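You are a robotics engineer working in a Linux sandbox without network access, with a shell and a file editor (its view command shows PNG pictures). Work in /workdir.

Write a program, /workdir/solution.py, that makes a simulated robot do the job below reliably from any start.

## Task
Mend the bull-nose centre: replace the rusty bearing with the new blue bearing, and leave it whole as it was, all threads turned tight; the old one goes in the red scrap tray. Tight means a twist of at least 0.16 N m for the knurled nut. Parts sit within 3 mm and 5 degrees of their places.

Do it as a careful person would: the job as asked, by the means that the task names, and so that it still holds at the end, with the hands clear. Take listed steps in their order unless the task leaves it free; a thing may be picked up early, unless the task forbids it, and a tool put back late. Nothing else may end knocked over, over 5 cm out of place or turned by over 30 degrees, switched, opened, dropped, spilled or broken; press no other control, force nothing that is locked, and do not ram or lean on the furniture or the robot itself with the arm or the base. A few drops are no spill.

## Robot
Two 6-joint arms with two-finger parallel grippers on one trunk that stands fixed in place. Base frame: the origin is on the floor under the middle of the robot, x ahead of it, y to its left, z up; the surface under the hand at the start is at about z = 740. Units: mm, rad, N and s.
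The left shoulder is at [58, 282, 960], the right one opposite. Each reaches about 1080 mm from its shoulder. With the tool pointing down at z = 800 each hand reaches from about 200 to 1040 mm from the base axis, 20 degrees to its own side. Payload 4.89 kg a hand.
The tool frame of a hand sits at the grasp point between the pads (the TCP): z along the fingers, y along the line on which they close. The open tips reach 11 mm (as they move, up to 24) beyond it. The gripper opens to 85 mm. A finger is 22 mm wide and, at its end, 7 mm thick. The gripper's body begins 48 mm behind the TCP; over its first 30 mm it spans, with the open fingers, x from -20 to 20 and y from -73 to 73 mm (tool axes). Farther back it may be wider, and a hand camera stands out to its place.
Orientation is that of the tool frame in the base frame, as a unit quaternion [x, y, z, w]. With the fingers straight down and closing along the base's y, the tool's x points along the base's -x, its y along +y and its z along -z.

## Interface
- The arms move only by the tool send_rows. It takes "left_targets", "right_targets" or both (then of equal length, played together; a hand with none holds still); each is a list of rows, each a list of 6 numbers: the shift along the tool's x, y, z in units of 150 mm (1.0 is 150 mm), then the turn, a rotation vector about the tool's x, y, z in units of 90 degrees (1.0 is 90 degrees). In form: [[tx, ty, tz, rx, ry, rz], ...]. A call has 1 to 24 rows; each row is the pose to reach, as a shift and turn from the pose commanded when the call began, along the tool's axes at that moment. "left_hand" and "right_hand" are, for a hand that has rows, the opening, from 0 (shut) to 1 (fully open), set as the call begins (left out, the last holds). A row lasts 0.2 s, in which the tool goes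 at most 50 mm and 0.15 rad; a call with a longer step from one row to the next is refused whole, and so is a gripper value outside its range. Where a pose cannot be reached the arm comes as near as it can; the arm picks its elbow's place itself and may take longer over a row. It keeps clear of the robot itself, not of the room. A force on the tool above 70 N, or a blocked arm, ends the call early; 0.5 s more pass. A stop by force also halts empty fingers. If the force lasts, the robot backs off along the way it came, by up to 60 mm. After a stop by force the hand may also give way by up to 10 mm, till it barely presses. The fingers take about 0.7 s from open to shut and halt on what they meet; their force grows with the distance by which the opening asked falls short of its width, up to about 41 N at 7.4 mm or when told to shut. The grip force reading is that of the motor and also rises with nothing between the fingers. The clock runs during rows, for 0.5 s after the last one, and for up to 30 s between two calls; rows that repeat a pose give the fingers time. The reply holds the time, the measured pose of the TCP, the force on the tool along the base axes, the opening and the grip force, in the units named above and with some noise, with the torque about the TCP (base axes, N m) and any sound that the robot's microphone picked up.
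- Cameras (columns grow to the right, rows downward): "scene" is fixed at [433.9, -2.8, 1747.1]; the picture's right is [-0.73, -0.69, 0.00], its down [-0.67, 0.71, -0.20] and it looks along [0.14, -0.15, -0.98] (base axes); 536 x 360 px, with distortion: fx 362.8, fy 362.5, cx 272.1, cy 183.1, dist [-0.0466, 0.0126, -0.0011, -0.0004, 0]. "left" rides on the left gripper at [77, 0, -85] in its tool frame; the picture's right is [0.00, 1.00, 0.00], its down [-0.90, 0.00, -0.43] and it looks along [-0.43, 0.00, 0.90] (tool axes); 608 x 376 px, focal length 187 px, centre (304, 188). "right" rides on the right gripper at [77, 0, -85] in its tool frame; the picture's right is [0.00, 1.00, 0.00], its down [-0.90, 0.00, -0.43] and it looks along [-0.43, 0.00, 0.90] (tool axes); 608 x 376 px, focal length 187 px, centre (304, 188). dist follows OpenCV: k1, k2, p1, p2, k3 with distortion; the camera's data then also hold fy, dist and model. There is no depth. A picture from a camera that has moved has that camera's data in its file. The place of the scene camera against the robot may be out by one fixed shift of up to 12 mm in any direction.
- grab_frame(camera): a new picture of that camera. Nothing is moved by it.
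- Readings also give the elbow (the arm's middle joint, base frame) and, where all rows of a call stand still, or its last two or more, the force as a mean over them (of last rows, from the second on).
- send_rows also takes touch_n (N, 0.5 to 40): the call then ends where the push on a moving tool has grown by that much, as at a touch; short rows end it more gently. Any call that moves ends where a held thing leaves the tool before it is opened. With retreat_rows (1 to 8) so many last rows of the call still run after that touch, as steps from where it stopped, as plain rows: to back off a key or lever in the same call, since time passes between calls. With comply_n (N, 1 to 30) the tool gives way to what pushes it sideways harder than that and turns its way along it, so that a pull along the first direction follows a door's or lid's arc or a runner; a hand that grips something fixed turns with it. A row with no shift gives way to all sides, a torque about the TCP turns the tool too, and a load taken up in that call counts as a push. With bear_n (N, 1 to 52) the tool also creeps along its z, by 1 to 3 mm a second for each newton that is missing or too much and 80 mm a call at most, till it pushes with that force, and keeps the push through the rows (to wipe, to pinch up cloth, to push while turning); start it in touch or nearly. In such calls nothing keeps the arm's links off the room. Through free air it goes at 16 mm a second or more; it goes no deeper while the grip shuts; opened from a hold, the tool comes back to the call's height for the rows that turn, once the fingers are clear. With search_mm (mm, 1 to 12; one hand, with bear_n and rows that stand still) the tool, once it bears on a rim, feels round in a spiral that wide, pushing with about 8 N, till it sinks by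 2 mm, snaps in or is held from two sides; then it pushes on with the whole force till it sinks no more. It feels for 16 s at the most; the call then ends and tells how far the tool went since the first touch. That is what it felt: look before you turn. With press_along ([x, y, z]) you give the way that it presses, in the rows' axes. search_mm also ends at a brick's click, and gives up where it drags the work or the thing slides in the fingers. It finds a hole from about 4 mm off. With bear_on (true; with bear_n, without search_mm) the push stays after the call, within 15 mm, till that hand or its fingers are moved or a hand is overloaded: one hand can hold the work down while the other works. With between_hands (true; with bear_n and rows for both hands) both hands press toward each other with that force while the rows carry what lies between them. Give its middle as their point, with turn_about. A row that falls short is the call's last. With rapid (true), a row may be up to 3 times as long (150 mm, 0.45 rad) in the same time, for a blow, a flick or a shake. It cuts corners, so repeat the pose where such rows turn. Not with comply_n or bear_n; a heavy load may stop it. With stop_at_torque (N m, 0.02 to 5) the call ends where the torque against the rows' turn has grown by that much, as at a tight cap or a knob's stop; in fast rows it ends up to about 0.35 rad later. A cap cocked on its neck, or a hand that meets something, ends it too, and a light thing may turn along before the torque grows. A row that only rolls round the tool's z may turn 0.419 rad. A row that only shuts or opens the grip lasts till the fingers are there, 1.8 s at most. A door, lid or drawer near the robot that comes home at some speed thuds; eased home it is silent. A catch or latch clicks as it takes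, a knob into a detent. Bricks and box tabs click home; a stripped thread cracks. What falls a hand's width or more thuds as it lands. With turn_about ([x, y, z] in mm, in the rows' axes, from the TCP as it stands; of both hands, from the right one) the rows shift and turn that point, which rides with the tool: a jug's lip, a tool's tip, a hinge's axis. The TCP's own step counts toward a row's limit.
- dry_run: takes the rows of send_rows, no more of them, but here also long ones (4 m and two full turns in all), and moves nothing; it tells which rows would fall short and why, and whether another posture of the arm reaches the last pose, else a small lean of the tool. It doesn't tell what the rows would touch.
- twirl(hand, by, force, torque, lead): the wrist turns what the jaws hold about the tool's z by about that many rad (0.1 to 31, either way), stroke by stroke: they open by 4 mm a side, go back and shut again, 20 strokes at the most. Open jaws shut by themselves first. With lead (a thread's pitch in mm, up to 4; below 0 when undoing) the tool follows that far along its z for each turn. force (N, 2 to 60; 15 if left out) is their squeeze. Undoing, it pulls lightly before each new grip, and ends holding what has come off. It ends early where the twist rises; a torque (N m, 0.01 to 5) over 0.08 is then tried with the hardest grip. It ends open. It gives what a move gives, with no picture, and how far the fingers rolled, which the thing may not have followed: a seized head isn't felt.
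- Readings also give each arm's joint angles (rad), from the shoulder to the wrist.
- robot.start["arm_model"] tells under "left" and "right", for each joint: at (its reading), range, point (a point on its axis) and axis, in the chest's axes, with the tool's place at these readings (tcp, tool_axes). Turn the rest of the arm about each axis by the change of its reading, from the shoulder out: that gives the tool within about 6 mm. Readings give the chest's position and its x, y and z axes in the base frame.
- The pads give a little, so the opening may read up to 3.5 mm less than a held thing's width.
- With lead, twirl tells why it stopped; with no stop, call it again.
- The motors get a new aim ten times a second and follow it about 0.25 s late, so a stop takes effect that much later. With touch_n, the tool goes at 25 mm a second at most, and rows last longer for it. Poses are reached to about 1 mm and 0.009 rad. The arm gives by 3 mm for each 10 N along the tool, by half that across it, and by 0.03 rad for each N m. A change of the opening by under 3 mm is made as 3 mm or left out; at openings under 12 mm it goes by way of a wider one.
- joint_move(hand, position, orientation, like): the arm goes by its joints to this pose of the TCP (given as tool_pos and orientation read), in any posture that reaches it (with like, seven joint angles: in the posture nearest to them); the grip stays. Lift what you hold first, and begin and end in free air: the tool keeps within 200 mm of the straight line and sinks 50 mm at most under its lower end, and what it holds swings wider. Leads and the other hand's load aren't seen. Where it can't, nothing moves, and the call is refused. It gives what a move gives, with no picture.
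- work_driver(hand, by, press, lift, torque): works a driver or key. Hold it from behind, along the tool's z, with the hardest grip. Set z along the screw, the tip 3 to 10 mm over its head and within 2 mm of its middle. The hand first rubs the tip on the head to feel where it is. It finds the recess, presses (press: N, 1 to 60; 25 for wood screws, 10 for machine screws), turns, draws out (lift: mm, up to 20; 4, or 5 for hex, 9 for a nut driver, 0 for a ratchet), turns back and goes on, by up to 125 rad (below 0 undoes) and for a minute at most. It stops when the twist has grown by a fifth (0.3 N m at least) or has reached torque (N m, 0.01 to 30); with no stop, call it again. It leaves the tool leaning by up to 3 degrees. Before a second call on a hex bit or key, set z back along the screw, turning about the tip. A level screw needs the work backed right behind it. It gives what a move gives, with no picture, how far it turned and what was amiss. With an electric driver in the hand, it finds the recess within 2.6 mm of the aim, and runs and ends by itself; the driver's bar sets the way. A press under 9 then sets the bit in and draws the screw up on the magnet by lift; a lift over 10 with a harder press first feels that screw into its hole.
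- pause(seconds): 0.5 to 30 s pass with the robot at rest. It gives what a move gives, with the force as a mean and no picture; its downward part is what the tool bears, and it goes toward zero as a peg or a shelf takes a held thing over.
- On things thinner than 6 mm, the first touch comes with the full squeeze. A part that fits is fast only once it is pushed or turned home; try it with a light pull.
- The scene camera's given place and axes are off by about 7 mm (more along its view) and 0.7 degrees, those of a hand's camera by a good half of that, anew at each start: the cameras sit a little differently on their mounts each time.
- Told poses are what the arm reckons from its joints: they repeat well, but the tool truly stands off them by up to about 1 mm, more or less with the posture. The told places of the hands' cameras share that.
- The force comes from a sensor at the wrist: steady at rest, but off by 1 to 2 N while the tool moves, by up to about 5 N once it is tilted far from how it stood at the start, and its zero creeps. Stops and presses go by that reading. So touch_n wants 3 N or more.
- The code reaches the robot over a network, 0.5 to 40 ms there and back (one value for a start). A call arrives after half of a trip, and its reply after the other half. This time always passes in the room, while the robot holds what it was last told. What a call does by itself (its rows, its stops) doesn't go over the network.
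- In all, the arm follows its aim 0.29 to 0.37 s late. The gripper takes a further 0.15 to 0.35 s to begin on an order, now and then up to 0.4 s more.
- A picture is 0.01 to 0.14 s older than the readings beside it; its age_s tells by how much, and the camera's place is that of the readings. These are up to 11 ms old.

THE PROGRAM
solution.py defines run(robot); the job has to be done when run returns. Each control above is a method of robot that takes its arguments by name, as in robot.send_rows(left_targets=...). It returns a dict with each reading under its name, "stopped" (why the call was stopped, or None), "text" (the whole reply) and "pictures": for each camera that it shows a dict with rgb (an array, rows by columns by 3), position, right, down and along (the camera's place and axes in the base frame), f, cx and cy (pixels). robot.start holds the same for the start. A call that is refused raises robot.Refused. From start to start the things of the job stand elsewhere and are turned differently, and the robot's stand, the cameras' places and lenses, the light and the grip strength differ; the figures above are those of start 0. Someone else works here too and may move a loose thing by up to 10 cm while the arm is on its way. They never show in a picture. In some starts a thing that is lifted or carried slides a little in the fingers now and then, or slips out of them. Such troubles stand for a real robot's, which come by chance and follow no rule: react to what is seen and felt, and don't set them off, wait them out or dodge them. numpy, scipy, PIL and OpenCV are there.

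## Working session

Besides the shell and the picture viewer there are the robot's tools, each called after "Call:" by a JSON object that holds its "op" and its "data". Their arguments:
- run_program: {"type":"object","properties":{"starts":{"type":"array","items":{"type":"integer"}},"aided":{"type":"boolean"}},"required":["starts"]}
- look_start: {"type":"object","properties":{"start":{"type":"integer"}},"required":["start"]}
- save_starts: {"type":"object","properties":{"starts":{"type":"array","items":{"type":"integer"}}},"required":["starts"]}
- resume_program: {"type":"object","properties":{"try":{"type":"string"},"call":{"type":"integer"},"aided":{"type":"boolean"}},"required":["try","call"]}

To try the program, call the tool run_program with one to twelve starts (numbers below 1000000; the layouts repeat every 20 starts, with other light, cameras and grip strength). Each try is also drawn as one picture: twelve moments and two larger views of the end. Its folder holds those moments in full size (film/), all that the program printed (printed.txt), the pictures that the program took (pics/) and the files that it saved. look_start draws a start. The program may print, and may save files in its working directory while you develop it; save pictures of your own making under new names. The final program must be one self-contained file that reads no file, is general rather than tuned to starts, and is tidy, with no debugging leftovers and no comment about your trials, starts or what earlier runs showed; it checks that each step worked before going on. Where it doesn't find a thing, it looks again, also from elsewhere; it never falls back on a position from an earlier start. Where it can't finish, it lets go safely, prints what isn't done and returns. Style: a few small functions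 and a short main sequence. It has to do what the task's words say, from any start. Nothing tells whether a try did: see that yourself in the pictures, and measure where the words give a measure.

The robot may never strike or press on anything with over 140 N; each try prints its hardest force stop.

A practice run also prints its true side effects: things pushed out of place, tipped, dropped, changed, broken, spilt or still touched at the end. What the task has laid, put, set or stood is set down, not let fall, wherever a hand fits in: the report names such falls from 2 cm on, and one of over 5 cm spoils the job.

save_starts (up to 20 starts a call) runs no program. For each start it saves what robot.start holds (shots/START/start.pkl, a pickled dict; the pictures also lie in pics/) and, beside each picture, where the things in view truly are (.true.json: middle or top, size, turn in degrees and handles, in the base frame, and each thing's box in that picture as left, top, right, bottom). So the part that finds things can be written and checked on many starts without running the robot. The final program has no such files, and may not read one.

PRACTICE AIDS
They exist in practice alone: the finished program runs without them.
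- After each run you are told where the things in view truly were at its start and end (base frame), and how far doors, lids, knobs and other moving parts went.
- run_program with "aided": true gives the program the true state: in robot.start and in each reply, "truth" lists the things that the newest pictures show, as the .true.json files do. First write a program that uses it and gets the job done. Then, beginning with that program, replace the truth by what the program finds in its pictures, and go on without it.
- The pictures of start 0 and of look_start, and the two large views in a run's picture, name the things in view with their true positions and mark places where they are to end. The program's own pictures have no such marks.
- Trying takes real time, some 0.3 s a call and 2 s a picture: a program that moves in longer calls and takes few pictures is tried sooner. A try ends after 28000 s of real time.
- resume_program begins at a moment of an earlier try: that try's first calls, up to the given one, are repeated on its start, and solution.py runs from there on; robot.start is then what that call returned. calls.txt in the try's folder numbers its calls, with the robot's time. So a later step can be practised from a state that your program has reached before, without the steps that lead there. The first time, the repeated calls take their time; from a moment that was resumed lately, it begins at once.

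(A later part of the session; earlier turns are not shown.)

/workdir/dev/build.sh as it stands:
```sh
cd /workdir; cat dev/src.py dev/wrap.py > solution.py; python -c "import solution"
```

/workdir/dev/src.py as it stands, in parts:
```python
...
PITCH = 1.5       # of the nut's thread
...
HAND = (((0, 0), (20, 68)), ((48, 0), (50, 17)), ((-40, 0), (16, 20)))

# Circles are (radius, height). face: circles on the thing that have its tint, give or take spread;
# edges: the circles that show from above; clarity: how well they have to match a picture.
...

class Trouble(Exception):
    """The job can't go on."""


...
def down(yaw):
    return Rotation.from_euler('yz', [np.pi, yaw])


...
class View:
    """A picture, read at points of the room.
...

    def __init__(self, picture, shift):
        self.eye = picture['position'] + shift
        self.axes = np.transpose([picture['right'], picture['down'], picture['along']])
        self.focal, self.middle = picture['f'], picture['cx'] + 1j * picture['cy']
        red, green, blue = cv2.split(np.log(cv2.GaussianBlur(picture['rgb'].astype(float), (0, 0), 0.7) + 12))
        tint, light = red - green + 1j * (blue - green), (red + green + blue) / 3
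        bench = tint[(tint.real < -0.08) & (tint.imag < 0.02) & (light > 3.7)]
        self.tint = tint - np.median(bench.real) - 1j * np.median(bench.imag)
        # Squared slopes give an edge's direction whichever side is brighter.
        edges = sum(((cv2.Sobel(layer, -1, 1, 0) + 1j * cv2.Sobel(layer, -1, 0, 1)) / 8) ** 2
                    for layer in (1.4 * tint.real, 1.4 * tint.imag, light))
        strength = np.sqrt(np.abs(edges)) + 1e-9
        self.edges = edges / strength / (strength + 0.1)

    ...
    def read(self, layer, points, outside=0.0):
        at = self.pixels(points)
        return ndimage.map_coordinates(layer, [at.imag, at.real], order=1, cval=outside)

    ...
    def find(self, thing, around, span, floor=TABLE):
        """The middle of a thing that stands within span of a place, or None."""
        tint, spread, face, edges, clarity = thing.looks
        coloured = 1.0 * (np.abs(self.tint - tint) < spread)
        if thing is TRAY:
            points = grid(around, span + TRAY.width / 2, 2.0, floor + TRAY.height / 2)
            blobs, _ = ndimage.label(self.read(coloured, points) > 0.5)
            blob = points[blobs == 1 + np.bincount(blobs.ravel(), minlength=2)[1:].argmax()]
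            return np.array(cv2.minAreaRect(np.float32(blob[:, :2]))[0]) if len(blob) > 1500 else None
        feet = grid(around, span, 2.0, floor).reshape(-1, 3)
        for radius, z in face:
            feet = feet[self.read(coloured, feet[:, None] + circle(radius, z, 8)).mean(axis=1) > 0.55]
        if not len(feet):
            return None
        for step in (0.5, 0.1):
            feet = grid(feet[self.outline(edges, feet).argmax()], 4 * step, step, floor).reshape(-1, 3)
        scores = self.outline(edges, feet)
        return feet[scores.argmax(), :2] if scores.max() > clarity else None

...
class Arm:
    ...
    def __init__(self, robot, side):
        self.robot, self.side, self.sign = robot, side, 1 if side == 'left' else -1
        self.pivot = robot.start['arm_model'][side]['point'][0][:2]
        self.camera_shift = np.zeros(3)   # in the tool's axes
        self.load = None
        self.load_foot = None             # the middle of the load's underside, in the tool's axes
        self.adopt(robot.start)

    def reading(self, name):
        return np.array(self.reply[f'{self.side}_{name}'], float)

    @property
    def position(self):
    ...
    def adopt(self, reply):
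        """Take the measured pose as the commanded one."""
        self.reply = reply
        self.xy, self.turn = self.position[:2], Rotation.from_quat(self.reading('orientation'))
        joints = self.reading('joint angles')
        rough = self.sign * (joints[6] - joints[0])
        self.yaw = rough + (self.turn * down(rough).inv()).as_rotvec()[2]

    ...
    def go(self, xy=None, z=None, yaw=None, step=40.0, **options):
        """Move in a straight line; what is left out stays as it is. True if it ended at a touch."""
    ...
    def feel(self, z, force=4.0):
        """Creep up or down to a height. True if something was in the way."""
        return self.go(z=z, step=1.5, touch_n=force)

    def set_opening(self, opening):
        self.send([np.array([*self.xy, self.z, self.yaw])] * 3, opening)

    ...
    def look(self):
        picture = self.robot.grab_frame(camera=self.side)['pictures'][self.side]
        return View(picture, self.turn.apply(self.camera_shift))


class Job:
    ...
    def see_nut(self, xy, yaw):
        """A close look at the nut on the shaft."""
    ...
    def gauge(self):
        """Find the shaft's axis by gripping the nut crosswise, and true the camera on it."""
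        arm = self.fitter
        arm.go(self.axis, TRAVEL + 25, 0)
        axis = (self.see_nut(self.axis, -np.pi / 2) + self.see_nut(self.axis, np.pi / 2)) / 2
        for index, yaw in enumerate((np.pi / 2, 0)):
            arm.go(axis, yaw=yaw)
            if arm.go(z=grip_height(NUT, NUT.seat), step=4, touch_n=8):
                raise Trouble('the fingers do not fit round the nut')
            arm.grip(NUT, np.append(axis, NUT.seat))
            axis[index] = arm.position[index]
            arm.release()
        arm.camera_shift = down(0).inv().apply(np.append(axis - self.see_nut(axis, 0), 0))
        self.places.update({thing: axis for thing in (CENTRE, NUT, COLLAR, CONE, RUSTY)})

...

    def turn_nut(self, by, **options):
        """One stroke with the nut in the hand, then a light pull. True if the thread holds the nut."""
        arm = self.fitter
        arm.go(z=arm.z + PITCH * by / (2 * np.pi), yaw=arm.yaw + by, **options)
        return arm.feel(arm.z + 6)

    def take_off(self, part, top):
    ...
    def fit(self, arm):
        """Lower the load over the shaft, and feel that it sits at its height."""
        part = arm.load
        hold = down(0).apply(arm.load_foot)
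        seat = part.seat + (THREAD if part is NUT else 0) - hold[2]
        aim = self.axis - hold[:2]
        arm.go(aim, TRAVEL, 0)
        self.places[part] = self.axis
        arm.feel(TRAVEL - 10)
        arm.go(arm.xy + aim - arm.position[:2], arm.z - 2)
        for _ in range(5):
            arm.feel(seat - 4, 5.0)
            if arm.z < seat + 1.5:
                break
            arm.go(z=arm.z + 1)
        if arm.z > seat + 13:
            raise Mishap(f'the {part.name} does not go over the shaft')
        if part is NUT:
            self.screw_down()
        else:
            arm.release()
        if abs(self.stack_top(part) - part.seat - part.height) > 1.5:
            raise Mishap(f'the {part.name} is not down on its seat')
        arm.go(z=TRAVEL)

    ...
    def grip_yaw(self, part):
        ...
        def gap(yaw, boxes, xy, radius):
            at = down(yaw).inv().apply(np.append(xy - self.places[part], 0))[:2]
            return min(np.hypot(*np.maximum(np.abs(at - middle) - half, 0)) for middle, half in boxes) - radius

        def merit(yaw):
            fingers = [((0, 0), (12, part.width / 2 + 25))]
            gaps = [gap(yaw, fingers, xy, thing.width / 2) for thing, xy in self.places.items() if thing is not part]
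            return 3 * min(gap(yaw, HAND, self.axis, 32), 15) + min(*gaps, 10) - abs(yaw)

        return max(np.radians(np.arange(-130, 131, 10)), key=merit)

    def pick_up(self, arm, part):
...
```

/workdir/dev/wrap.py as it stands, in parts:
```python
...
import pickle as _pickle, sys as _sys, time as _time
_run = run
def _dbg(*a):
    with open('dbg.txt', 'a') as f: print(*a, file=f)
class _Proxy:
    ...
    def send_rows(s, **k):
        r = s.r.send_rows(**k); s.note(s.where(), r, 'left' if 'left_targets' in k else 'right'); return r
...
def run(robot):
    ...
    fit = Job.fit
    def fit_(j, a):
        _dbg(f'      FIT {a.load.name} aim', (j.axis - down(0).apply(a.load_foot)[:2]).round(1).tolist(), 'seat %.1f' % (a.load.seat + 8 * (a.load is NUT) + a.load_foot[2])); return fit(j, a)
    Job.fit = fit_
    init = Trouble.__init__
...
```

```bash
cd /workdir && for s in 21 26 30; do grep -A9 "FIT nut" runs/019_start$s/dbg.txt | cut -c1-200; grep -E "screw_down|stack_top" runs/019_start$s/dbg.txt | tail -9 | cut -c1-330; done
```

```text
      FIT nut aim [738.9, 50.4] seat 903.7
216 t=494 r fit [738.0, 50.4, 925.3] F=[0.4, -0.4, -0.6] w=29.0   
217 t=497 r fit/feel [738.6, 50.8, 915.0] F=[0.3, -0.5, -1.2] w=29.0   
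218 t=498 r fit [738.6, 49.8, 912.7] F=[0.1, -0.2, -0.6] w=29.0   
219 t=500 r fit/feel [738.9, 50.4, 903.6] F=[0.6, -0.4, 0.5] w=28.7 TOUCH  
220 t=504 r fit/screw_down/turn_nut [740.1, 51.1, 903.2] F=[2.7, 2.6, 5.2] w=28.7   
221 t=506 r fit/screw_down/turn_nut/feel [740.1, 51.1, 903.2] F=[4.1, 3.6, 0.0] w=28.7 TOUCH  
222 t=508 r fit/screw_down/release [740.1, 51.2, 903.2] F=[0.5, -0.4, 0.4] w=43.0   
223 t=509 r fit/screw_down [738.3, 48.8, 902.2] F=[0.7, -0.2, -0.2] w=43.0   
224 t=574 r fit/screw_down [739.3, 50.1, 899.0] F=[-0.3, -0.7, 0.1] w=44.1   ['fingers rolled: 15.882', 'strokes: 6']
222 t=508 r fit/screw_down/release [740.1, 51.2, 903.2] F=[0.5, -0.4, 0.4] w=43.0   
223 t=509 r fit/screw_down [738.3, 48.8, 902.2] F=[0.7, -0.2, -0.2] w=43.0   
224 t=574 r fit/screw_down [739.3, 50.1, 899.0] F=[-0.3, -0.7, 0.1] w=44.1   ['fingers rolled: 15.882', 'strokes: 6']
225 t=648 r fit/screw_down [739.7, 50.5, 897.1] F=[-0.1, -0.2, 0.1] w=44.1   ['fingers rolled: 13.84', 'strokes: 7', 'stopped: the twist at the wrist rose to the torque asked for']
226 t=649 r fit/stack_top [740.0, 50.4, 949.8] F=[0.0, -0.1, 0.6] w=44.1   
227 t=650 r fit/stack_top [739.9, 50.4, 949.6] F=[-0.2, -0.2, 0.1] w=19.9   
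228 t=656 r fit/stack_top/feel [739.9, 50.7, 916.2] F=[0.3, -0.8, 0.5] w=19.9   
229 t=658 r fit/stack_top/feel [739.8, 50.7, 910.6] F=[0.5, -0.5, 1.1] w=19.9 TOUCH  
230 t=659 r fit/stack_top [739.8, 50.8, 918.6] F=[0.2, -0.5, 0.0] w=19.9   
      FIT nut aim [740.7, 50.8] seat 902.9
258 t=543 l fit [741.1, 51.1, 925.1] F=[0.5, 0.4, -0.9] w=29.6   
259 t=545 l fit/feel [740.9, 51.0, 915.1] F=[0.5, -0.2, -0.3] w=29.6   
260 t=546 l fit [741.1, 51.1, 912.9] F=[0.3, 0.1, -0.6] w=29.6   
261 t=549 l fit/feel [740.6, 50.5, 903.1] F=[-0.1, -0.1, 1.0] w=29.6 TOUCH  
262 t=553 l fit/screw_down/turn_nut [740.0, 50.1, 902.5] F=[-1.6, -1.9, 4.2] w=29.6   
263 t=554 l fit/screw_down/turn_nut/feel [740.0, 50.1, 902.5] F=[1.1, -0.6, 0.1] w=29.6 TOUCH  
264 t=556 l fit/screw_down/release [740.7, 50.9, 902.4] F=[0.0, -0.5, 0.2] w=43.7   
265 t=557 l fit/screw_down [741.3, 51.6, 902.5] F=[0.1, -0.2, 0.3] w=43.7   
266 t=622 l fit/screw_down [739.8, 50.3, 898.5] F=[0.6, 0.4, -0.2] w=44.9   ['fingers rolled: 16.755', 'strokes: 6']
264 t=556 l fit/screw_down/release [740.7, 50.9, 902.4] F=[0.0, -0.5, 0.2] w=43.7   
265 t=557 l fit/screw_down [741.3, 51.6, 902.5] F=[0.1, -0.2, 0.3] w=43.7   
266 t=622 l fit/screw_down [739.8, 50.3, 898.5] F=[0.6, 0.4, -0.2] w=44.9   ['fingers rolled: 16.755', 'strokes: 6']
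267 t=693 l fit/screw_down [740.4, 50.4, 896.3] F=[0.2, 0.3, 0.0] w=44.1   ['fingers rolled: 13.422', 'strokes: 7', 'stopped: the twist at the wrist rose to the torque asked for']
268 t=694 l fit/stack_top [740.0, 50.3, 950.0] F=[0.4, 0.4, -0.6] w=44.1   
269 t=696 l fit/stack_top [740.0, 50.3, 949.9] F=[0.3, 0.5, -0.1] w=19.9   
270 t=701 l fit/stack_top/feel [740.0, 50.7, 915.7] F=[0.3, 0.8, 0.2] w=19.9   
271 t=702 l fit/stack_top/feel [740.3, 50.4, 911.4] F=[0.8, 0.7, 1.1] w=19.9 TOUCH  
272 t=703 l fit/stack_top [740.1, 50.4, 919.0] F=[0.2, 0.3, -0.2] w=20.3   
      FIT nut aim [739.6, 0.4] seat 903.6
250 t=548 r fit [738.6, 0.1, 925.0] F=[0.7, -0.2, -1.0] w=29.6   
251 t=551 r fit/feel [738.8, 0.0, 914.5] F=[0.9, 0.4, -1.6] w=29.6   
252 t=552 r fit [740.0, 0.1, 912.2] F=[0.8, -0.1, -1.5] w=29.6   
253 t=554 r fit/feel [740.3, 0.2, 903.5] F=[1.1, -0.3, -0.3] w=29.3 TOUCH  
254 t=558 r fit/screw_down/turn_nut [740.1, 0.1, 903.1] F=[0.3, -1.2, 6.0] w=29.3   
255 t=560 r fit/screw_down/turn_nut/feel [740.1, -0.0, 903.1] F=[0.8, -0.6, -1.2] w=29.3 TOUCH  
256 t=562 r fit/screw_down/release [740.1, 0.1, 903.1] F=[0.8, -0.3, 0.0] w=43.7   
257 t=563 r fit/screw_down [740.1, 0.1, 903.1] F=[0.9, -0.2, 0.0] w=43.7   
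258 t=629 r fit/screw_down [739.5, -0.0, 899.1] F=[1.1, -0.5, -0.4] w=44.5   ['fingers rolled: 15.882', 'strokes: 6']
256 t=562 r fit/screw_down/release [740.1, 0.1, 903.1] F=[0.8, -0.3, 0.0] w=43.7   
257 t=563 r fit/screw_down [740.1, 0.1, 903.1] F=[0.9, -0.2, 0.0] w=43.7   
258 t=629 r fit/screw_down [739.5, -0.0, 899.1] F=[1.1, -0.5, -0.4] w=44.5   ['fingers rolled: 15.882', 'strokes: 6']
259 t=704 r fit/screw_down [740.1, 0.1, 896.2] F=[1.0, -0.8, -0.4] w=44.1   ['fingers rolled: 13.998', 'strokes: 7', 'stopped: the twist at the wrist rose to the torque asked for']
260 t=706 r fit/stack_top [739.9, 0.1, 950.2] F=[0.9, -0.8, -1.3] w=44.1   
261 t=707 r fit/stack_top [740.0, 0.2, 950.2] F=[0.8, -0.5, -0.9] w=20.1   
262 t=712 r fit/stack_top/feel [739.8, 0.2, 916.6] F=[1.2, -0.3, -0.5] w=20.1   
263 t=714 r fit/stack_top/feel [740.0, 0.3, 911.5] F=[1.1, -0.7, 0.5] w=20.1 TOUCH  
264 t=715 r fit/stack_top [740.0, 0.4, 919.4] F=[1.3, -1.1, -1.4] w=20.1   
```

```bash
cd /workdir/dev && python - <<'E'
s=open('src.py').read()
def rep(a,b):
    global s
    assert s.count(a)==1,a
    s=s.replace(a,b)
a=s.index("# Circles are (radius"); b=s.index("class Trouble")
s=s[:a]+'''# Circles are (radius, height). face: circles on the thing that show its tint, give or take spread, and no edge
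# stronger than grain; edges: the circles that show from above; clarity: how well they have to match a picture.
Looks = namedtuple('Looks', 'tint spread grain face edges clarity')
# seat: height of the underside in the assembly; bite: how far above the underside the finger tips end.
Thing = namedtuple('Thing', 'name width height seat bite looks')
RACES = ((17.3, 11), (14.7, 11), (10, 11), (7.5, 11))
NUT = Thing('nut', 30, 17, 870, 2.0,
            Looks(0.17 + 0.19j, 0.09, 0.55, ((3, 17), (9, 17)), ((14.3, 17),), 0.42))
COLLAR = Thing('collar', 34, 14, 855, 5.0,
               Looks(0.32 - 0.36j, 0.25, 1, ((12, 14),), ((17, 13.5), (7.7, 14)), 0.4))
CONE = Thing('cone', 58, 39, 820, 5.0,
             Looks(0.17 + 0.13j, 0.09, 0.55, ((14, 39), (17, 39)), ((20, 39), (11, 39)), 0.35))
RUSTY = Thing('rusty bearing', 35, 11, 844, 1.2,
              Looks(0.45 + 0j, 0.2, 1, ((12.4, 11),), RACES, 0.4))
BLUE = Thing('blue bearing', 35, 11, 844, 1.2,
             Looks(-0.18 + 0.56j, 0.45, 1, ((12.4, 11),), RACES, 0.4))
CENTRE = Thing('centre', 140, 147, None, None,
               Looks(-0.08 + 0.47j, 0.33, 1, ((40, 10),), ((15, 146.5), (15, 130.5)), 0.3))
TRAY = Thing('scrap tray', 150, 25, None, None,
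             Looks(1.25 + 0.1j, 0.6, 1, None, None, None))


'''+s[b:]
rep('''    def __init__(self, picture, shift):
        self.eye = picture['position'] + shift
''','''    def __init__(self, picture, eye):
        self.eye = eye
''')
rep('''        tint, spread, face, edges, clarity = thing.looks
        coloured = 1.0 * (np.abs(self.tint - tint) < spread)
''','''        tint, spread, grain, face, edges, clarity = thing.looks
        coloured = 1.0 * ((np.abs(self.tint - tint) < spread) & (np.abs(self.edges) < grain))
''')
rep('''        self.camera_shift = np.zeros(3)   # in the tool's axes
        self.load = None
        self.load_foot = None             # the middle of the load's underside, in the tool's axes
        self.adopt(robot.start)
''','''        self.adopt(robot.start)
        self.load = None
        # In the tool's axes: the middle of the load's underside, and the camera's place.
        self.load_foot = None
        self.mount = self.turn.inv().apply(robot.start['pictures'][side]['position'] - self.position)
''')
rep('''        return View(picture, self.turn.apply(self.camera_shift))
''','''        return View(picture, self.position + Rotation.from_quat(self.reading('orientation')).apply(self.mount))
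''')
rep('''        axis = (self.see_nut(self.axis, -np.pi / 2) + self.see_nut(self.axis, np.pi / 2)) / 2
''','''        sightings = {yaw: self.see_nut(self.axis, yaw) for yaw in (-np.pi / 2, np.pi / 2)}
        axis = sum(sightings.values()) / 2
''')
rep('''        arm.camera_shift = down(0).inv().apply(np.append(axis - self.see_nut(axis, 0), 0))
''','''        sightings[0] = self.see_nut(axis, 0)
        arm.mount += np.mean([down(yaw).inv().apply([*axis - seen, 0]) for yaw, seen in sightings.items()], axis=0)
''')
rep('''    def turn_nut(self, by, **options):
        """One stroke with the nut in the hand, then a light pull. True if the thread holds the nut."""
        arm = self.fitter
        arm.go(z=arm.z + PITCH * by / (2 * np.pi), yaw=arm.yaw + by, **options)
        return arm.feel(arm.z + 6)
''','''    def turn_nut(self, by, **options):
        """One stroke with the nut in the hand, then a light pull. True if the thread holds the nut."""
        arm = self.fitter
        arm.go(z=arm.z + PITCH * by / (2 * np.pi), yaw=arm.yaw + by, **options)
        return arm.feel(arm.z + 6, 4.0 + options.get('bear_n', 0))
''')
rep('''            return 3 * min(gap(yaw, HAND, self.axis, 32), 15) + min(*gaps, 10) - abs(yaw)

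        return max(np.radians(np.arange(-130, 131, 10)), key=merit)
''','''            return 3 * min(gap(yaw, HAND, self.axis, 32), 15) + min(*gaps, 6) - 2 * abs(yaw)

        return max(np.radians(np.arange(-90, 91, 10)), key=merit)
''')
rep('''    def set_opening(self, opening):
''','''    def feel_round(self):
        """Bear on a rim, and circle till the load sinks past it."""
        rows = {self.side + '_targets': [[0.0] * 6] * 3}
        self.adopt(self.robot.send_rows(**rows, bear_n=8, search_mm=3.5))

    def set_opening(self, opening):
''')
rep('''            arm.go(z=arm.z + 1)
        if arm.z > seat + 13:''','''            arm.feel_round()
        if arm.z > seat + 13:''')
open('src.py','w').write(s)
w=open('wrap.py').read()
w=w.replace("    def fit_(j, a):\n","    def fit_(j, a):\n        a.load_foot = a.load_foot + [_BIAS * (1 if p.n % 2 else -1), 0, 0]\n").replace("_run = run\n","_run = run\n_BIAS = 2.2\n")
open('wrap.py','w').write(w)
E
sh build.sh; grep -n "_BIAS" ../solution.py
```

```text
538:_BIAS = 2.2
584:        a.load_foot = a.load_foot + [_BIAS * (1 if p.n % 2 else -1), 0, 0]
```

Call:
{"op": "run_program", "data": {"starts": [32,33,34], "aided": true}}

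```text
start 32: the program ran to its end; ended at 677 s after 236 calls; force stops 0; side effects: none; picture: runs/020_start32/film.png
truly, at the start (base frame, mm): blue bearing middle [585.0, -111.0, 745.0], turned -91.0 degrees; centre cone middle [690.0, -50.0, 839.0], turned -90.0 degrees; brass clamp collar middle [690.0, -50.0, 862.0], turned -90.0 degrees; knurled nut middle [690.0, -50.0, 878.0], turned -90.0 degrees; centre scrap top [648.0, -351.0, 744.0], turned -95.0 degrees; red scrap tray middle [648.0, -351.0, 752.0], turned -95.0 degrees
truly, at the end (base frame, mm): blue bearing middle [690.0, -50.0, 849.0], turned -91.0 degrees; centre cone middle [690.0, -50.0, 839.0], turned -89.0 degrees; brass clamp collar middle [690.0, -50.0, 862.0], turned -91.0 degrees; knurled nut middle [690.0, -50.0, 878.0], turned -27.0 degrees; rusty bearing middle [651.0, -353.0, 749.0], turned -90.0 degrees; centre scrap top [648.0, -351.0, 744.0], turned -95.0 degrees; red scrap tray middle [648.0, -351.0, 752.0], turned -95.0 degrees
Done: the blue bearing is in, the nut is tight and the rusty bearing is in the tray.

start 33: the program ran to its end; ended at 919 s after 358 calls; force stops 0; side effects: none; picture: runs/020_start33/film.png
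truly, at the start (base frame, mm): blue bearing middle [598.0, -44.0, 745.0], turned 16.0 degrees; centre cone middle [740.0, 50.0, 839.0], turned -90.0 degrees; brass clamp collar middle [740.0, 50.0, 862.0], turned -90.0 degrees; knurled nut middle [740.0, 50.0, 878.0], turned -90.0 degrees; centre scrap top [682.0, -180.0, 744.0], turned -90.0 degrees
truly, at the end (base frame, mm): centre cone middle [740.0, 50.0, 839.0], turned -99.0 degrees; brass clamp collar middle [740.0, 50.0, 862.0], turned -17.0 degrees; knurled nut middle [740.0, 50.0, 879.0], turned 59.0 degrees; rusty bearing middle [685.0, -181.0, 749.0], turned -89.0 degrees; centre scrap top [682.0, -180.0, 744.0], turned -90.0 degrees
Trying again: the nut slipped out of the hand.
Trying again: the blue bearing slipped out of the hand.
Trying again: the cone does not go over the shaft.
Trying again: the cone does not go over the shaft.
Trying again: the collar is no longer there.
Trying again: the collar is not where it was.
Done: the blue bearing is in, the nut is tight and the rusty bearing is in the tray.

start 34: the program ran to its end; ended at 1068 s after 459 calls; force stops 0; side effects: none; picture: runs/020_start34/film.png
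truly, at the start (base frame, mm): blue bearing middle [670.0, -87.0, 745.0], turned -108.0 degrees; centre cone middle [840.0, 50.0, 839.0], turned -90.0 degrees; brass clamp collar middle [840.0, 50.0, 862.0], turned -90.0 degrees; knurled nut middle [840.0, 50.0, 878.0], turned -90.0 degrees; centre scrap top [882.0, -168.0, 744.0], turned -70.0 degrees
truly, at the end (base frame, mm): centre cone middle [840.0, 50.0, 839.0], turned -93.0 degrees; brass clamp collar middle [840.0, 50.0, 862.0], turned -99.0 degrees; knurled nut middle [840.0, 50.0, 886.0], turned -70.0 degrees; rusty bearing middle [887.0, -172.0, 749.0], turned -98.0 degrees; centre scrap top [882.0, -168.0, 744.0], turned -70.0 degrees
Trying again: the cone does not go over the shaft.
Trying again: the nut does not take its thread.
Trying again: the nut does not take its thread.
Trying again: the nut does not take its thread.
Trying again: the nut does not take its thread.
Trying again: the nut does not take its thread.
Trying again: the nut does not take its thread.
Trying again: the nut does not take its thread.
Trying again: the nut does not take its thread.
Stopped: the nut could not be moved. Not done: fit_ the nut
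```

```bash
cd /workdir && python dev/summ.py 020 | cut -c1-420 | head -90
```

```text
020_start32 r blue[ 2.2 -0.2][21.5, 0.2] cone[-1.8  0.3][32.4, 0.2] coll[ 2.4 -0.1][10.4, -0.1] nut[-0.1  0.1][-0.2] 
      153 t=368 r fit/feel_round [690.1, -50.1, 868.4] F=[-0.1, 0.8, 2.1] w=34.8   ['the right tool went since the first touch: [0.7, -0.2, -20.2]', 'stopped in row 3 (right hand): it sank and bears again, or is held from two sides; the commanded pose is now the measured one']
      177 t=422 r fit/feel_round [690.8, -49.6, 844.7] F=[-0.1, 0.3, -1.7] w=58.0   ['the right tool went since the first touch: [-1.2, 0.2, -32.3]', 'stopped in row 3 (right hand): it sank and bears again, or is held from two sides; the commanded pose is now the measured one']
      199 t=467 r fit/feel_round [691.3, -50.0, 883.3] F=[0.0, 0.9, 1.2] w=34.0   ['the right tool went since the first touch: [1.5, -0.5, -10.1]', 'stopped in row 3 (right hand): it sank and bears again, or is held from two sides; the commanded pose is now the measured one']
020_start33 r blueNone[] blue[2.1 0.1][19.5, 0.2] cone[-0.2 -0.2][32.0, 28.5, 28.6, 28.6, 28.6] cone[ 0.5 -0.1][34.1, 28.7, 28.7, 28.7, 28.7] cone[-1.7 -0.2][25.3, 1.2] coll[ 2.2 -0.2][9.0, -0.5] nut[-0.4  0.1][1.2] 
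       79 t=219 r park/set_down [729.8, 79.3, 924.6] F=[0.2, -0.7, 0.4] w=0.0   ['heard: thud', 'stopped in row 6 (right hand): the held thing left the tool; the commanded pose is now the measured one']
      79 park/set_down !!! Mishap the nut slipped out of the hand
      FORCE  89 t=236 r fetch/pick_up/grip [728.6, 115.9, 771.1] F=[1.6, -3.8, 10.2] w=29.3   
      163 t=370 r fit [737.7, 49.2, 925.1] F=[-0.3, -0.8, 0.1] w=0.0   ['heard: thud', 'stopped in row 6 (right hand): the held thing left the tool; the commanded pose is now the measured one']
      163 fit !!! Mishap the blue bearing slipped out of the hand
      164 TRUTH blue bearing [620.0, -15.0, 745.0] tilt 180
      179 t=402 r fit/feel_round [740.2, 49.6, 868.4] F=[-1.3, -0.6, 0.4] w=34.8   ['the right tool went since the first touch: [0.7, -0.1, 0.1]', 'stopped in row 3 (right hand): it sank and bears again, or is held from two sides; the commanded pose is now the measured one']
      189 TRUTH blue bearing [740.0, 50.0, 849.0] tilt 180
      203 t=456 r fit/feel_round [742.7, 50.1, 873.6] F=[-1.3, -0.9, -0.6] w=58.0   ['the right tool went since the first touch: [0.3, 0.8, -3.4]', 'stopped in row 3 (right hand): it sank and bears again, or is held from two sides; the commanded pose is now the measured one']
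      205 t=461 r fit/feel_round [741.7, 49.2, 873.7] F=[1.2, 0.0, -2.0] w=58.0   ['the right tool went since the first touch: [-0.6, -0.7, 0.0]', 'stopped in row 3 (right hand): it sank and bears again, or is held from two sides; the commanded pose is now the measured one']
      207 t=467 r fit/feel_round [742.6, 49.8, 873.7] F=[-0.6, -0.2, -1.4] w=58.0   ['the right tool went since the first touch: [0.4, 0.5, -0.1]', 'stopped in row 3 (right hand): it sank and bears again, or is held from two sides; the commanded pose is now the measured one']
      209 t=474 r fit/feel_round [742.0, 49.1, 873.8] F=[1.4, 1.1, -1.2] w=58.0   ['the right tool went since the first touch: [-0.4, -0.6, 0.0]', 'stopped in row 3 (right hand): it sank and bears again, or is held from two sides; the commanded pose is now the measured one']
      211 t=480 r fit/feel_round [742.7, 49.9, 873.8] F=[-0.1, -0.3, -1.4] w=58.0   ['the right tool went since the first touch: [0.6, 0.5, -0.1]', 'stopped in row 3 (right hand): it sank and bears again, or is held from two sides; the commanded pose is now the measured one']
      211 fit/feel_round !!! Mishap the cone does not go over the shaft
      213 TRUTH centre cone [746.0, 51.0, 919.0] tilt 15
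      236 t=530 r fit/feel_round [737.5, 49.8, 873.0] F=[0.1, -1.1, -1.1] w=58.0   ['the right tool went since the first touch: [0.1, 0.6, -3.3]', 'stopped in row 3 (right hand): it sank and bears again, or is held from two sides; the commanded pose is now the measured one']
      238 t=537 r fit/feel_round [737.1, 49.2, 872.9] F=[0.9, 0.7, -2.2] w=58.0   ['the right tool went since the first touch: [-0.5, -0.7, -0.1]', 'stopped in row 3 (right hand): it sank and bears again, or is held from two sides; the commanded pose is now the measured one']
      240 t=544 r fit/feel_round [736.9, 49.3, 872.9] F=[0.6, 0.5, -2.3] w=58.0   ['the right tool went since the first touch: [-0.2, -0.2, -0.1]', 'stopped in row 3 (right hand): it sank and bears again, or is held from two sides; the commanded pose is now the measured one']
      242 t=552 r fit/feel_round [736.9, 49.2, 872.9] F=[1.1, 1.1, -2.0] w=58.0   ['the right tool went since the first touch: [-0.3, -0.4, -0.1]', 'stopped in row 3 (right hand): it sank and bears again, or is held from two sides; the commanded pose is now the measured one']
      244 t=558 r fit/feel_round [737.6, 50.0, 873.0] F=[-1.1, -0.8, -1.3] w=58.0   ['the right tool went since the first touch: [0.5, 0.7, 0.0]', 'stopped in row 3 (right hand): it sank and bears again, or is held from two sides; the commanded pose is now the measured one']
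      244 fit/feel_round !!! Mishap the cone does not go over the shaft
      246 TRUTH centre cone [735.0, 51.0, 918.0] tilt 18
      269 t=606 r fit/feel_round [740.2, 49.3, 845.4] F=[-0.1, -0.7, -1.5] w=57.2   ['the right tool went since the first touch: [-0.7, -0.1, -21.5]', 'stopped in row 3 (right hand): it sank and bears again, or is held from two sides; the commanded pose is now the measured one']
      282 fetch/pick_up !!! Mishap the collar is no longer there
      285 fetch/pick_up/hover !!! Mishap the collar is not where it was
      FORCE 321 t=715 r fit/feel_round [739.4, 49.3, 882.4] F=[12.9, 8.4, 4.5] w=32.9   ['the right tool went since the first touch:
      321 t=715 r fit/feel_round [739.4, 49.3, 882.4] F=[12.9, 8.4, 4.5] w=32.9   ['the right tool went since the first touch: [0.0, -0.3, -0.3]']
      FORCE 343 t=756 r fit/screw_down/turn_nut [741.1, 52.2, 903.0] F=[12.7, 9.4, 5.2] w=28.9   
020_start34 l blue[-1.3  0. ][20.3, 0.1] cone[ 2.4 -0.2][33.8, 28.7, 28.5, 28.9, 28.6] cone[-0.2  0.1][0.0] coll[2.2 0. ][10.6, -0.2] nut[ 0.9 -0.2][0.6] nut[-3.2  0.1][3.7, 2.8, 2.6, 1.8, 1.8] nut[-0.5  0. ][0.1] nut[-0.1  0.7][-0.6] nut[1.2 0. ][0.0] nut[ 1.5 -0.2][-0.5] nut[0.6 0.1][-0.3] nut[-0.2  0.4][-0.2] 
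      180 t=406 l fit/feel_round [840.5, 50.3, 868.9] F=[0.8, 0.7, 0.2] w=34.0   ['the left tool went since the first touch: [-0.8, 0.1, 0.0]', 'stopped in row 3 (left hand): it sank and bears again, or is held from two sides; the commanded pose is now the measured one']
      204 t=459 l fit/feel_round [839.7, 50.4, 873.0] F=[0.6, -0.2, -1.9] w=58.0   ['the left tool went since the first touch: [0.8, 0.3, -3.2]', 'stopped in row 3 (left hand): it sank and bears again, or is held from two sides; the commanded pose is now the measured one']
      206 t=465 l fit/feel_round [840.9, 50.2, 872.7] F=[-0.8, 0.6, -1.7] w=58.0   ['the left tool went since the first touch: [0.7, -0.2, -0.1]', 'stopped in row 3 (left hand): it sank and bears again, or is held from two sides; the commanded pose is now the measured one']
      208 t=473 l fit/feel_round [840.1, 49.8, 873.2] F=[0.9, 1.3, -1.5] w=58.0   ['the left tool went since the first touch: [-0.8, -0.3, 0.0]', 'stopped in row 3 (left hand): it sank and bears again, or is held from two sides; the commanded pose is now the measured one']
      210 t=479 l fit/feel_round [840.9, 49.9, 872.9] F=[0.2, 0.7, -1.9] w=58.0   ['the left tool went since the first touch: [0.8, -0.1, -0.1]', 'stopped in row 3 (left hand): it sank and bears again, or is held from two sides; the commanded pose is now the measured one']
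      212 t=486 l fit/feel_round [839.8, 50.5, 872.9] F=[0.2, 0.1, -2.1] w=58.0   ['the left tool went since the first touch: [-0.8, 0.4, 0.0]', 'stopped in row 3 (left hand): it sank and bears again, or is held from two sides; the commanded pose is now the measured one']
      212 fit/feel_round !!! Mishap the cone does not go over the shaft
      214 TRUTH centre cone [835.0, 50.0, 920.0] tilt 15
      216 TRUTH centre cone [654.0, 26.0, 940.0] tilt 15
      261 t=578 l fit/feel_round [840.9, 50.3, 883.5] F=[0.0, 0.7, 1.6] w=33.6   ['the left tool went since the first touch: [2.0, 0.2, -9.5]', 'stopped in row 3 (left hand): it sank and bears again, or is held from two sides; the commanded pose is now the measured one']
      284 fit/screw_down/turn_nut/feel !!! Mishap the nut does not take its thread
      306 t=683 l fit/feel_round [841.6, 50.1, 906.5] F=[-0.6, 1.4, 1.1] w=28.8   ['the left tool went since the first touch: [-3.4, -0.3, -1.1]', 'stopped in row 3 (left hand): it sank and bears again, or is held from two sides; the commanded pose is now the measured one']
      308 t=690 l fit/feel_round [841.9, 50.1, 906.4] F=[1.2, 0.5, -0.3] w=28.8   ['the left tool went since the first touch: [-0.2, 0.0, -0.1]', 'stopped in row 3 (left hand): it sank and bears again, or is held from two sides; the commanded pose is now the measured one']
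      310 t=707 l fit/feel_round [842.6, 49.8, 905.5] F=[-0.8, 0.9, 0.9] w=28.8   ['the left tool went since the first touch: [0.5, -0.2, -0.8]', 'stopped in row 3 (left hand): it sank and bears again, or is held from two sides; the commanded pose is now the measured one']
      312 t=712 l fit/feel_round [841.7, 50.2, 905.5] F=[1.4, 0.4, 0.6] w=28.8   ['the left tool went since the first touch: [-0.3, 0.1, 0.0]', 'stopped in row 3 (left hand): it sank and bears again, or is held from two sides; the commanded pose is now the measured one']
      314 t=731 l fit/feel_round [842.2, 50.0, 904.8] F=[-7.7, 5.2, 4.4] w=28.8   ['the left tool went since the first touch: [0.3, -0.1, -0.7]']
      FORCE 315 t=735 l fit/screw_down/turn_nut [839.2, 48.2, 904.1] F=[-17.3, 2.2, 3.6] w=28.8   
      FORCE 316 t=737 l fit/screw_down/turn_nut/feel [839.2, 48.3, 904.1] F=[-14.9, 1.2, -7.0] w=28.8   
      316 fit/screw_down/turn_nut/feel !!! Mishap the nut does not take its thread
      338 fit/screw_down/turn_nut/feel !!! Mishap the nut does not take its thread
      360 fit/screw_down/turn_nut/feel !!! Mishap the nut does not take its thread
      382 fit/screw_down/turn_nut/feel !!! Mishap the nut does not take its thread
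      404 fit/screw_down/turn_nut/feel !!! Mishap the nut does not take its thread
      427 fit/screw_down/turn_nut/feel !!! Mishap the nut does not take its thread
      FORCE 451 t=1054 l fit/screw_down/turn_nut [840.4, 51.1, 903.1] F=[9.6, 1.3, 4.5] w=28.8   
      FORCE 452 t=1056 l fit/screw_down/turn_nut/feel [840.4, 51.1, 903.1] F=[11.1, 1.0, -5.4] w=28.8   
      452 fit/screw_down/turn_nut/feel !!! Mishap the nut does not take its thread
      452 fit/screw_down/turn_nut/feel !!! Trouble the nut could not be moved
      FORCE 453 t=1058 l withdraw/free_hands [840.4, 51.0, 903.2] F=[9.1, -1.4, -1.8] w=28.8 TOUCH  
```

```bash
cd /workdir && awk '/FIT nut/{c++} c>=1' runs/020_start34/dbg.txt | cut -c1-210 | sed -n '1,36p;48,82p' ; tail -12 runs/020_start34/dbg.txt | cut -c1-200
```

```text
      FIT nut aim [837.9, 50.1] seat 903.4
279 t=610 l fit [837.9, 50.8, 925.1] F=[-0.4, 1.7, -1.5] w=28.8   
280 t=612 l fit/feel [837.8, 50.6, 915.6] F=[-0.2, 0.7, -1.0] w=28.8   
281 t=613 l fit [837.8, 49.6, 913.2] F=[-0.5, 0.7, -0.4] w=28.8   
282 t=615 l fit/feel [838.8, 49.9, 904.0] F=[0.3, 0.6, 0.8] w=28.8 TOUCH  
283 t=619 l fit/screw_down/turn_nut [840.4, 51.2, 903.0] F=[4.5, 3.0, 6.4] w=28.8   
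284 t=621 l fit/screw_down/turn_nut/feel [840.5, 51.2, 903.0] F=[6.1, 2.0, -3.8] w=28.8   
!!! Mishap the nut does not take its thread
285 t=622 l free_hands [840.5, 51.2, 903.0] F=[3.9, 0.0, -1.4] w=28.8 TOUCH  
286 t=624 l free_hands/release [840.5, 51.1, 903.1] F=[0.0, 0.8, 0.5] w=43.2   
287 t=625 l free_hands [837.6, 50.0, 925.6] F=[0.5, 1.0, 0.0] w=43.2   
288 t=626 l fetch/stack_top [837.4, 49.9, 950.0] F=[0.2, 1.2, -0.3] w=43.2   
289 t=630 l fetch/stack_top [837.4, 48.5, 950.3] F=[0.2, 0.5, 0.3] w=20.0   
290 t=636 l fetch/stack_top/feel [836.8, 49.4, 918.4] F=[0.0, 0.1, 3.2] w=20.0   
291 t=637 l fetch/stack_top/feel [836.6, 49.3, 918.4] F=[0.2, 0.1, 0.9] w=20.0 TOUCH  
292 t=638 l fetch/stack_top [836.9, 49.2, 925.6] F=[0.2, 1.1, 0.1] w=20.0   
293 t=639 l fetch/take_off [836.9, 49.1, 925.6] F=[0.0, 1.1, 0.0] w=46.0   
294 t=640 l fetch/take_off [837.3, 49.2, 903.5] F=[0.1, 1.0, 0.3] w=46.0   
295 t=646 l fetch/take_off [837.1, 48.8, 903.2] F=[0.1, 1.3, 0.7] w=46.0   
296 t=646 l fetch/take_off [837.1, 48.8, 903.2] F=[0.1, 1.2, 0.7] w=46.0   
297 t=648 l fetch/take_off/grip [837.0, 49.3, 903.3] F=[-0.7, 3.2, 0.6] w=29.6   
      GRIP nut foot [ 3.  -0.  25.7] yaw -2.89
298 t=654 l fetch/take_off/turn_nut [840.6, 50.1, 904.0] F=[9.0, 1.0, 0.8] w=28.8   
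299 t=658 l fetch/take_off/turn_nut [839.0, 50.6, 904.2] F=[2.4, 3.8, 0.4] w=28.8   
300 t=660 l fetch/take_off/turn_nut/feel [837.6, 49.0, 910.2] F=[0.3, 0.2, -1.3] w=28.8   
301 t=661 l fetch/take_off [837.5, 49.0, 925.0] F=[0.4, 1.1, -1.0] w=28.8   
      FIT nut aim [845.1, 50.1] seat 903.7
302 t=665 l fit [845.8, 49.8, 925.4] F=[0.6, 0.0, -0.7] w=28.8   
303 t=668 l fit/feel [845.9, 49.5, 914.6] F=[0.4, 1.2, 0.4] w=28.8   
304 t=669 l fit [844.7, 50.6, 913.4] F=[0.0, 1.0, 0.0] w=28.8   
305 t=671 l fit/feel [844.7, 50.5, 907.4] F=[0.2, -0.3, 0.4] w=28.8 TOUCH  
306 t=683 l fit/feel_round [841.6, 50.1, 906.5] F=[-0.6, 1.4, 1.1] w=28.8   ['the left tool went since the first touch: [-3.4, -0.3, -1.1]', 'stopped in row 3 (left hand): it sank and bears again, or is held fr
307 t=684 l fit/feel [841.9, 50.1, 906.5] F=[0.1, 1.2, -0.6] w=28.8 TOUCH  
308 t=690 l fit/feel_round [841.9, 50.1, 906.4] F=[1.2, 0.5, -0.3] w=28.8   ['the left tool went since the first touch: [-0.2, 0.0, -0.1]', 'stopped in row 3 (left hand): it sank and bears again, or is held fro
309 t=691 l fit/feel [842.0, 50.1, 906.3] F=[-0.1, 1.0, 0.3] w=28.8 TOUCH  
310 t=707 l fit/feel_round [842.6, 49.8, 905.5] F=[-0.8, 0.9, 0.9] w=28.8   ['the left tool went since the first touch: [0.5, -0.2, -0.8]', 'stopped in row 3 (left hand): it sank and bears again, or is held fro
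321 t=746 l fetch/stack_top [840.1, 49.8, 950.3] F=[-0.1, 1.5, -0.6] w=20.0   
322 t=752 l fetch/stack_top/feel [839.8, 49.5, 918.2] F=[0.4, 0.6, 0.8] w=20.0 TOUCH  
323 t=753 l fetch/stack_top [839.9, 50.5, 926.1] F=[0.1, 0.9, -0.8] w=20.0   
324 t=754 l fetch/take_off [839.9, 50.6, 926.1] F=[0.0, 1.0, -0.6] w=46.0   
325 t=756 l fetch/take_off [840.0, 50.5, 902.6] F=[0.5, 1.0, -0.2] w=46.0   
326 t=761 l fetch/take_off [839.7, 50.2, 902.7] F=[-0.3, 1.0, -0.4] w=46.0   
327 t=762 l fetch/take_off [839.9, 50.2, 902.9] F=[-0.3, 1.0, -0.5] w=46.0   
328 t=763 l fetch/take_off/grip [839.9, 49.9, 903.2] F=[-0.2, -0.5, 0.2] w=29.6   
      GRIP nut foot [ 0.1 -0.  25.9] yaw -2.89
329 t=768 l fetch/take_off/turn_nut [840.4, 50.0, 903.7] F=[0.0, 1.4, -0.5] w=29.6   
330 t=773 l fetch/take_off/turn_nut [839.9, 50.0, 903.7] F=[0.2, 0.9, -0.2] w=29.6   
331 t=775 l fetch/take_off/turn_nut/feel [839.8, 50.3, 909.5] F=[0.0, 0.6, -2.2] w=29.6   
332 t=776 l fetch/take_off [839.8, 50.0, 925.7] F=[0.8, 0.9, -1.2] w=29.6   
      FIT nut aim [837.8, 50.1] seat 903.9
333 t=780 l fit [838.3, 50.2, 925.2] F=[0.8, 0.3, -0.8] w=29.6   
334 t=783 l fit/feel [838.2, 50.4, 915.1] F=[0.3, 0.8, -0.5] w=29.6   
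335 t=784 l fit [837.0, 50.2, 912.8] F=[0.4, 0.8, -0.4] w=29.6   
336 t=786 l fit/feel [837.3, 50.1, 904.0] F=[-0.4, 1.1, 1.0] w=29.6 TOUCH  
337 t=790 l fit/screw_down/turn_nut [840.6, 51.4, 903.5] F=[8.1, 0.7, 3.7] w=28.8   
338 t=792 l fit/screw_down/turn_nut/feel [840.6, 51.4, 903.5] F=[8.1, 1.1, -4.9] w=28.8   
!!! Mishap the nut does not take its thread
339 t=793 l free_hands [840.7, 51.4, 903.7] F=[4.5, -1.1, -2.1] w=28.8 TOUCH  
340 t=795 l free_hands/release [840.8, 51.3, 903.6] F=[0.0, -0.2, -0.6] w=43.2   
341 t=796 l free_hands [839.6, 51.1, 925.8] F=[0.5, 0.7, -0.4] w=43.2   
342 t=797 l fetch/stack_top [840.0, 50.4, 949.6] F=[0.8, 1.0, -0.5] w=43.2   
343 t=801 l fetch/stack_top [839.5, 49.6, 950.1] F=[0.2, 0.8, 0.7] w=20.0   
344 t=807 l fetch/stack_top/feel [839.0, 49.7, 918.7] F=[0.5, 1.0, 0.6] w=20.0 TOUCH  
345 t=808 l fetch/stack_top [838.9, 49.6, 927.0] F=[0.1, 0.7, -0.3] w=20.0   
346 t=810 l fetch/take_off [838.8, 49.7, 927.0] F=[0.4, 0.7, -0.5] w=46.0   
347 t=811 l fetch/take_off [839.1, 50.6, 902.7] F=[-0.1, 1.3, -0.2] w=46.0   
348 t=816 l fetch/take_off [838.9, 50.2, 902.3] F=[-0.1, 0.3, 0.0] w=46.0   
349 t=817 l fetch/take_off [839.0, 50.1, 902.5] F=[-0.2, 0.5, -0.2] w=46.0   
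350 t=818 l fetch/take_off/grip [839.2, 49.5, 903.6] F=[0.3, 1.0, 0.5] w=29.6   
      GRIP nut foot [ 0.8 -0.  26.7] yaw -2.89
351 t=824 l fetch/take_off/turn_nut [840.6, 49.9, 903.7] F=[3.8, 0.0, -0.5] w=29.6   
450 t=1050 l fit/feel [837.3, 50.5, 903.4] F=[0.5, 0.5, 1.0] w=28.8 TOUCH  
451 t=1054 l fit/screw_down/turn_nut [840.4, 51.1, 903.1] F=[9.6, 1.3, 4.5] w=28.8   
452 t=1056 l fit/screw_down/turn_nut/feel [840.4, 51.1, 903.1] F=[11.1, 1.0, -5.4] w=28.8   
!!! Mishap the nut does not take its thread
!!! Trouble the nut could not be moved
453 t=1058 l withdraw/free_hands [840.4, 51.0, 903.2] F=[9.1, -1.4, -1.8] w=28.8 TOUCH  
454 t=1060 l withdraw/free_hands/release [840.5, 51.0, 903.2] F=[1.3, 0.3, -0.4] w=43.2   
455 t=1061 l withdraw/free_hands [837.5, 50.3, 925.5] F=[0.8, 0.6, -0.7] w=43.2   
456 t=1062 r withdraw/rest [429.4, -399.6, 1129.7] F=[-0.5, -0.1, 0.6] w=48.4   
457 t=1063 r withdraw/rest [429.4, -399.6, 1129.7] F=[-0.5, 0.1, 0.6] w=48.4   
458 t=1064 l withdraw/rest [837.7, 50.3, 935.1] F=[0.4, 1.2, -0.6] w=43.2   
459 t=1068 l withdraw/rest [427.5, 397.4, 1135.3] F=[0.6, 0.7, -0.8] w=43.2   
```

```bash
cd /workdir && ls runs/020_start34 | head; sed -n 283,290p runs/020_start34/calls.txt | cut -c1-400; grep -rh "row's line" runs/*/printed.txt 2>/dev/null | cut -c1-500 | sed 's/row [0-9]*/row N/' | sort | uniq -c | sort -rn | head -8
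```

```text
calls.txt
dbg.txt
film
film.png
log.pkl
pics
printed.txt
solution.py
283 619.1 s send_rows
284 620.9 s send_rows
285 622.3 s send_rows
286 624.3 s send_rows
287 625.3 s send_rows
288 626.3 s send_rows
289 630.4 s send_rows
290 635.6 s send_rows
      8      ["stopped in row N (right hand): the force on the tool changed by as much as was asked; the commanded pose now lies on the row's line, as far along as the tool got"]
      1 [touch] t=258.4 pos=[460.4  50.3 764.1] F=[ 0.4 -0.1 -3.4] M=[ 0.11 -0.01 -0.01] w=58.1 gf=40.0 stop=stopped in row N (right hand): the force on the tool changed by as much as was asked; the commanded pose now lies on the row's line, as far along as the tool got
      1 [touch] t=232.7 pos=[460.3 -50.  769.6] F=[-0.2  0.4  0.8] M=[-0.03 -0.07 -0.01] w=34.0 gf=41.3 stop=stopped in row N (right hand): the force on the tool changed by as much as was asked; the commanded pose now lies on the row's line, as far along as the tool got
      1 [touch] t=212.9 pos=[539.9 -49.8 767.2] F=[0.5 0.  0.6] M=[ 0.03  0.05 -0.02] w=29.6 gf=40.6 stop=stopped in row N (right hand): the force on the tool changed by as much as was asked; the commanded pose now lies on the row's line, as far along as the tool got
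```

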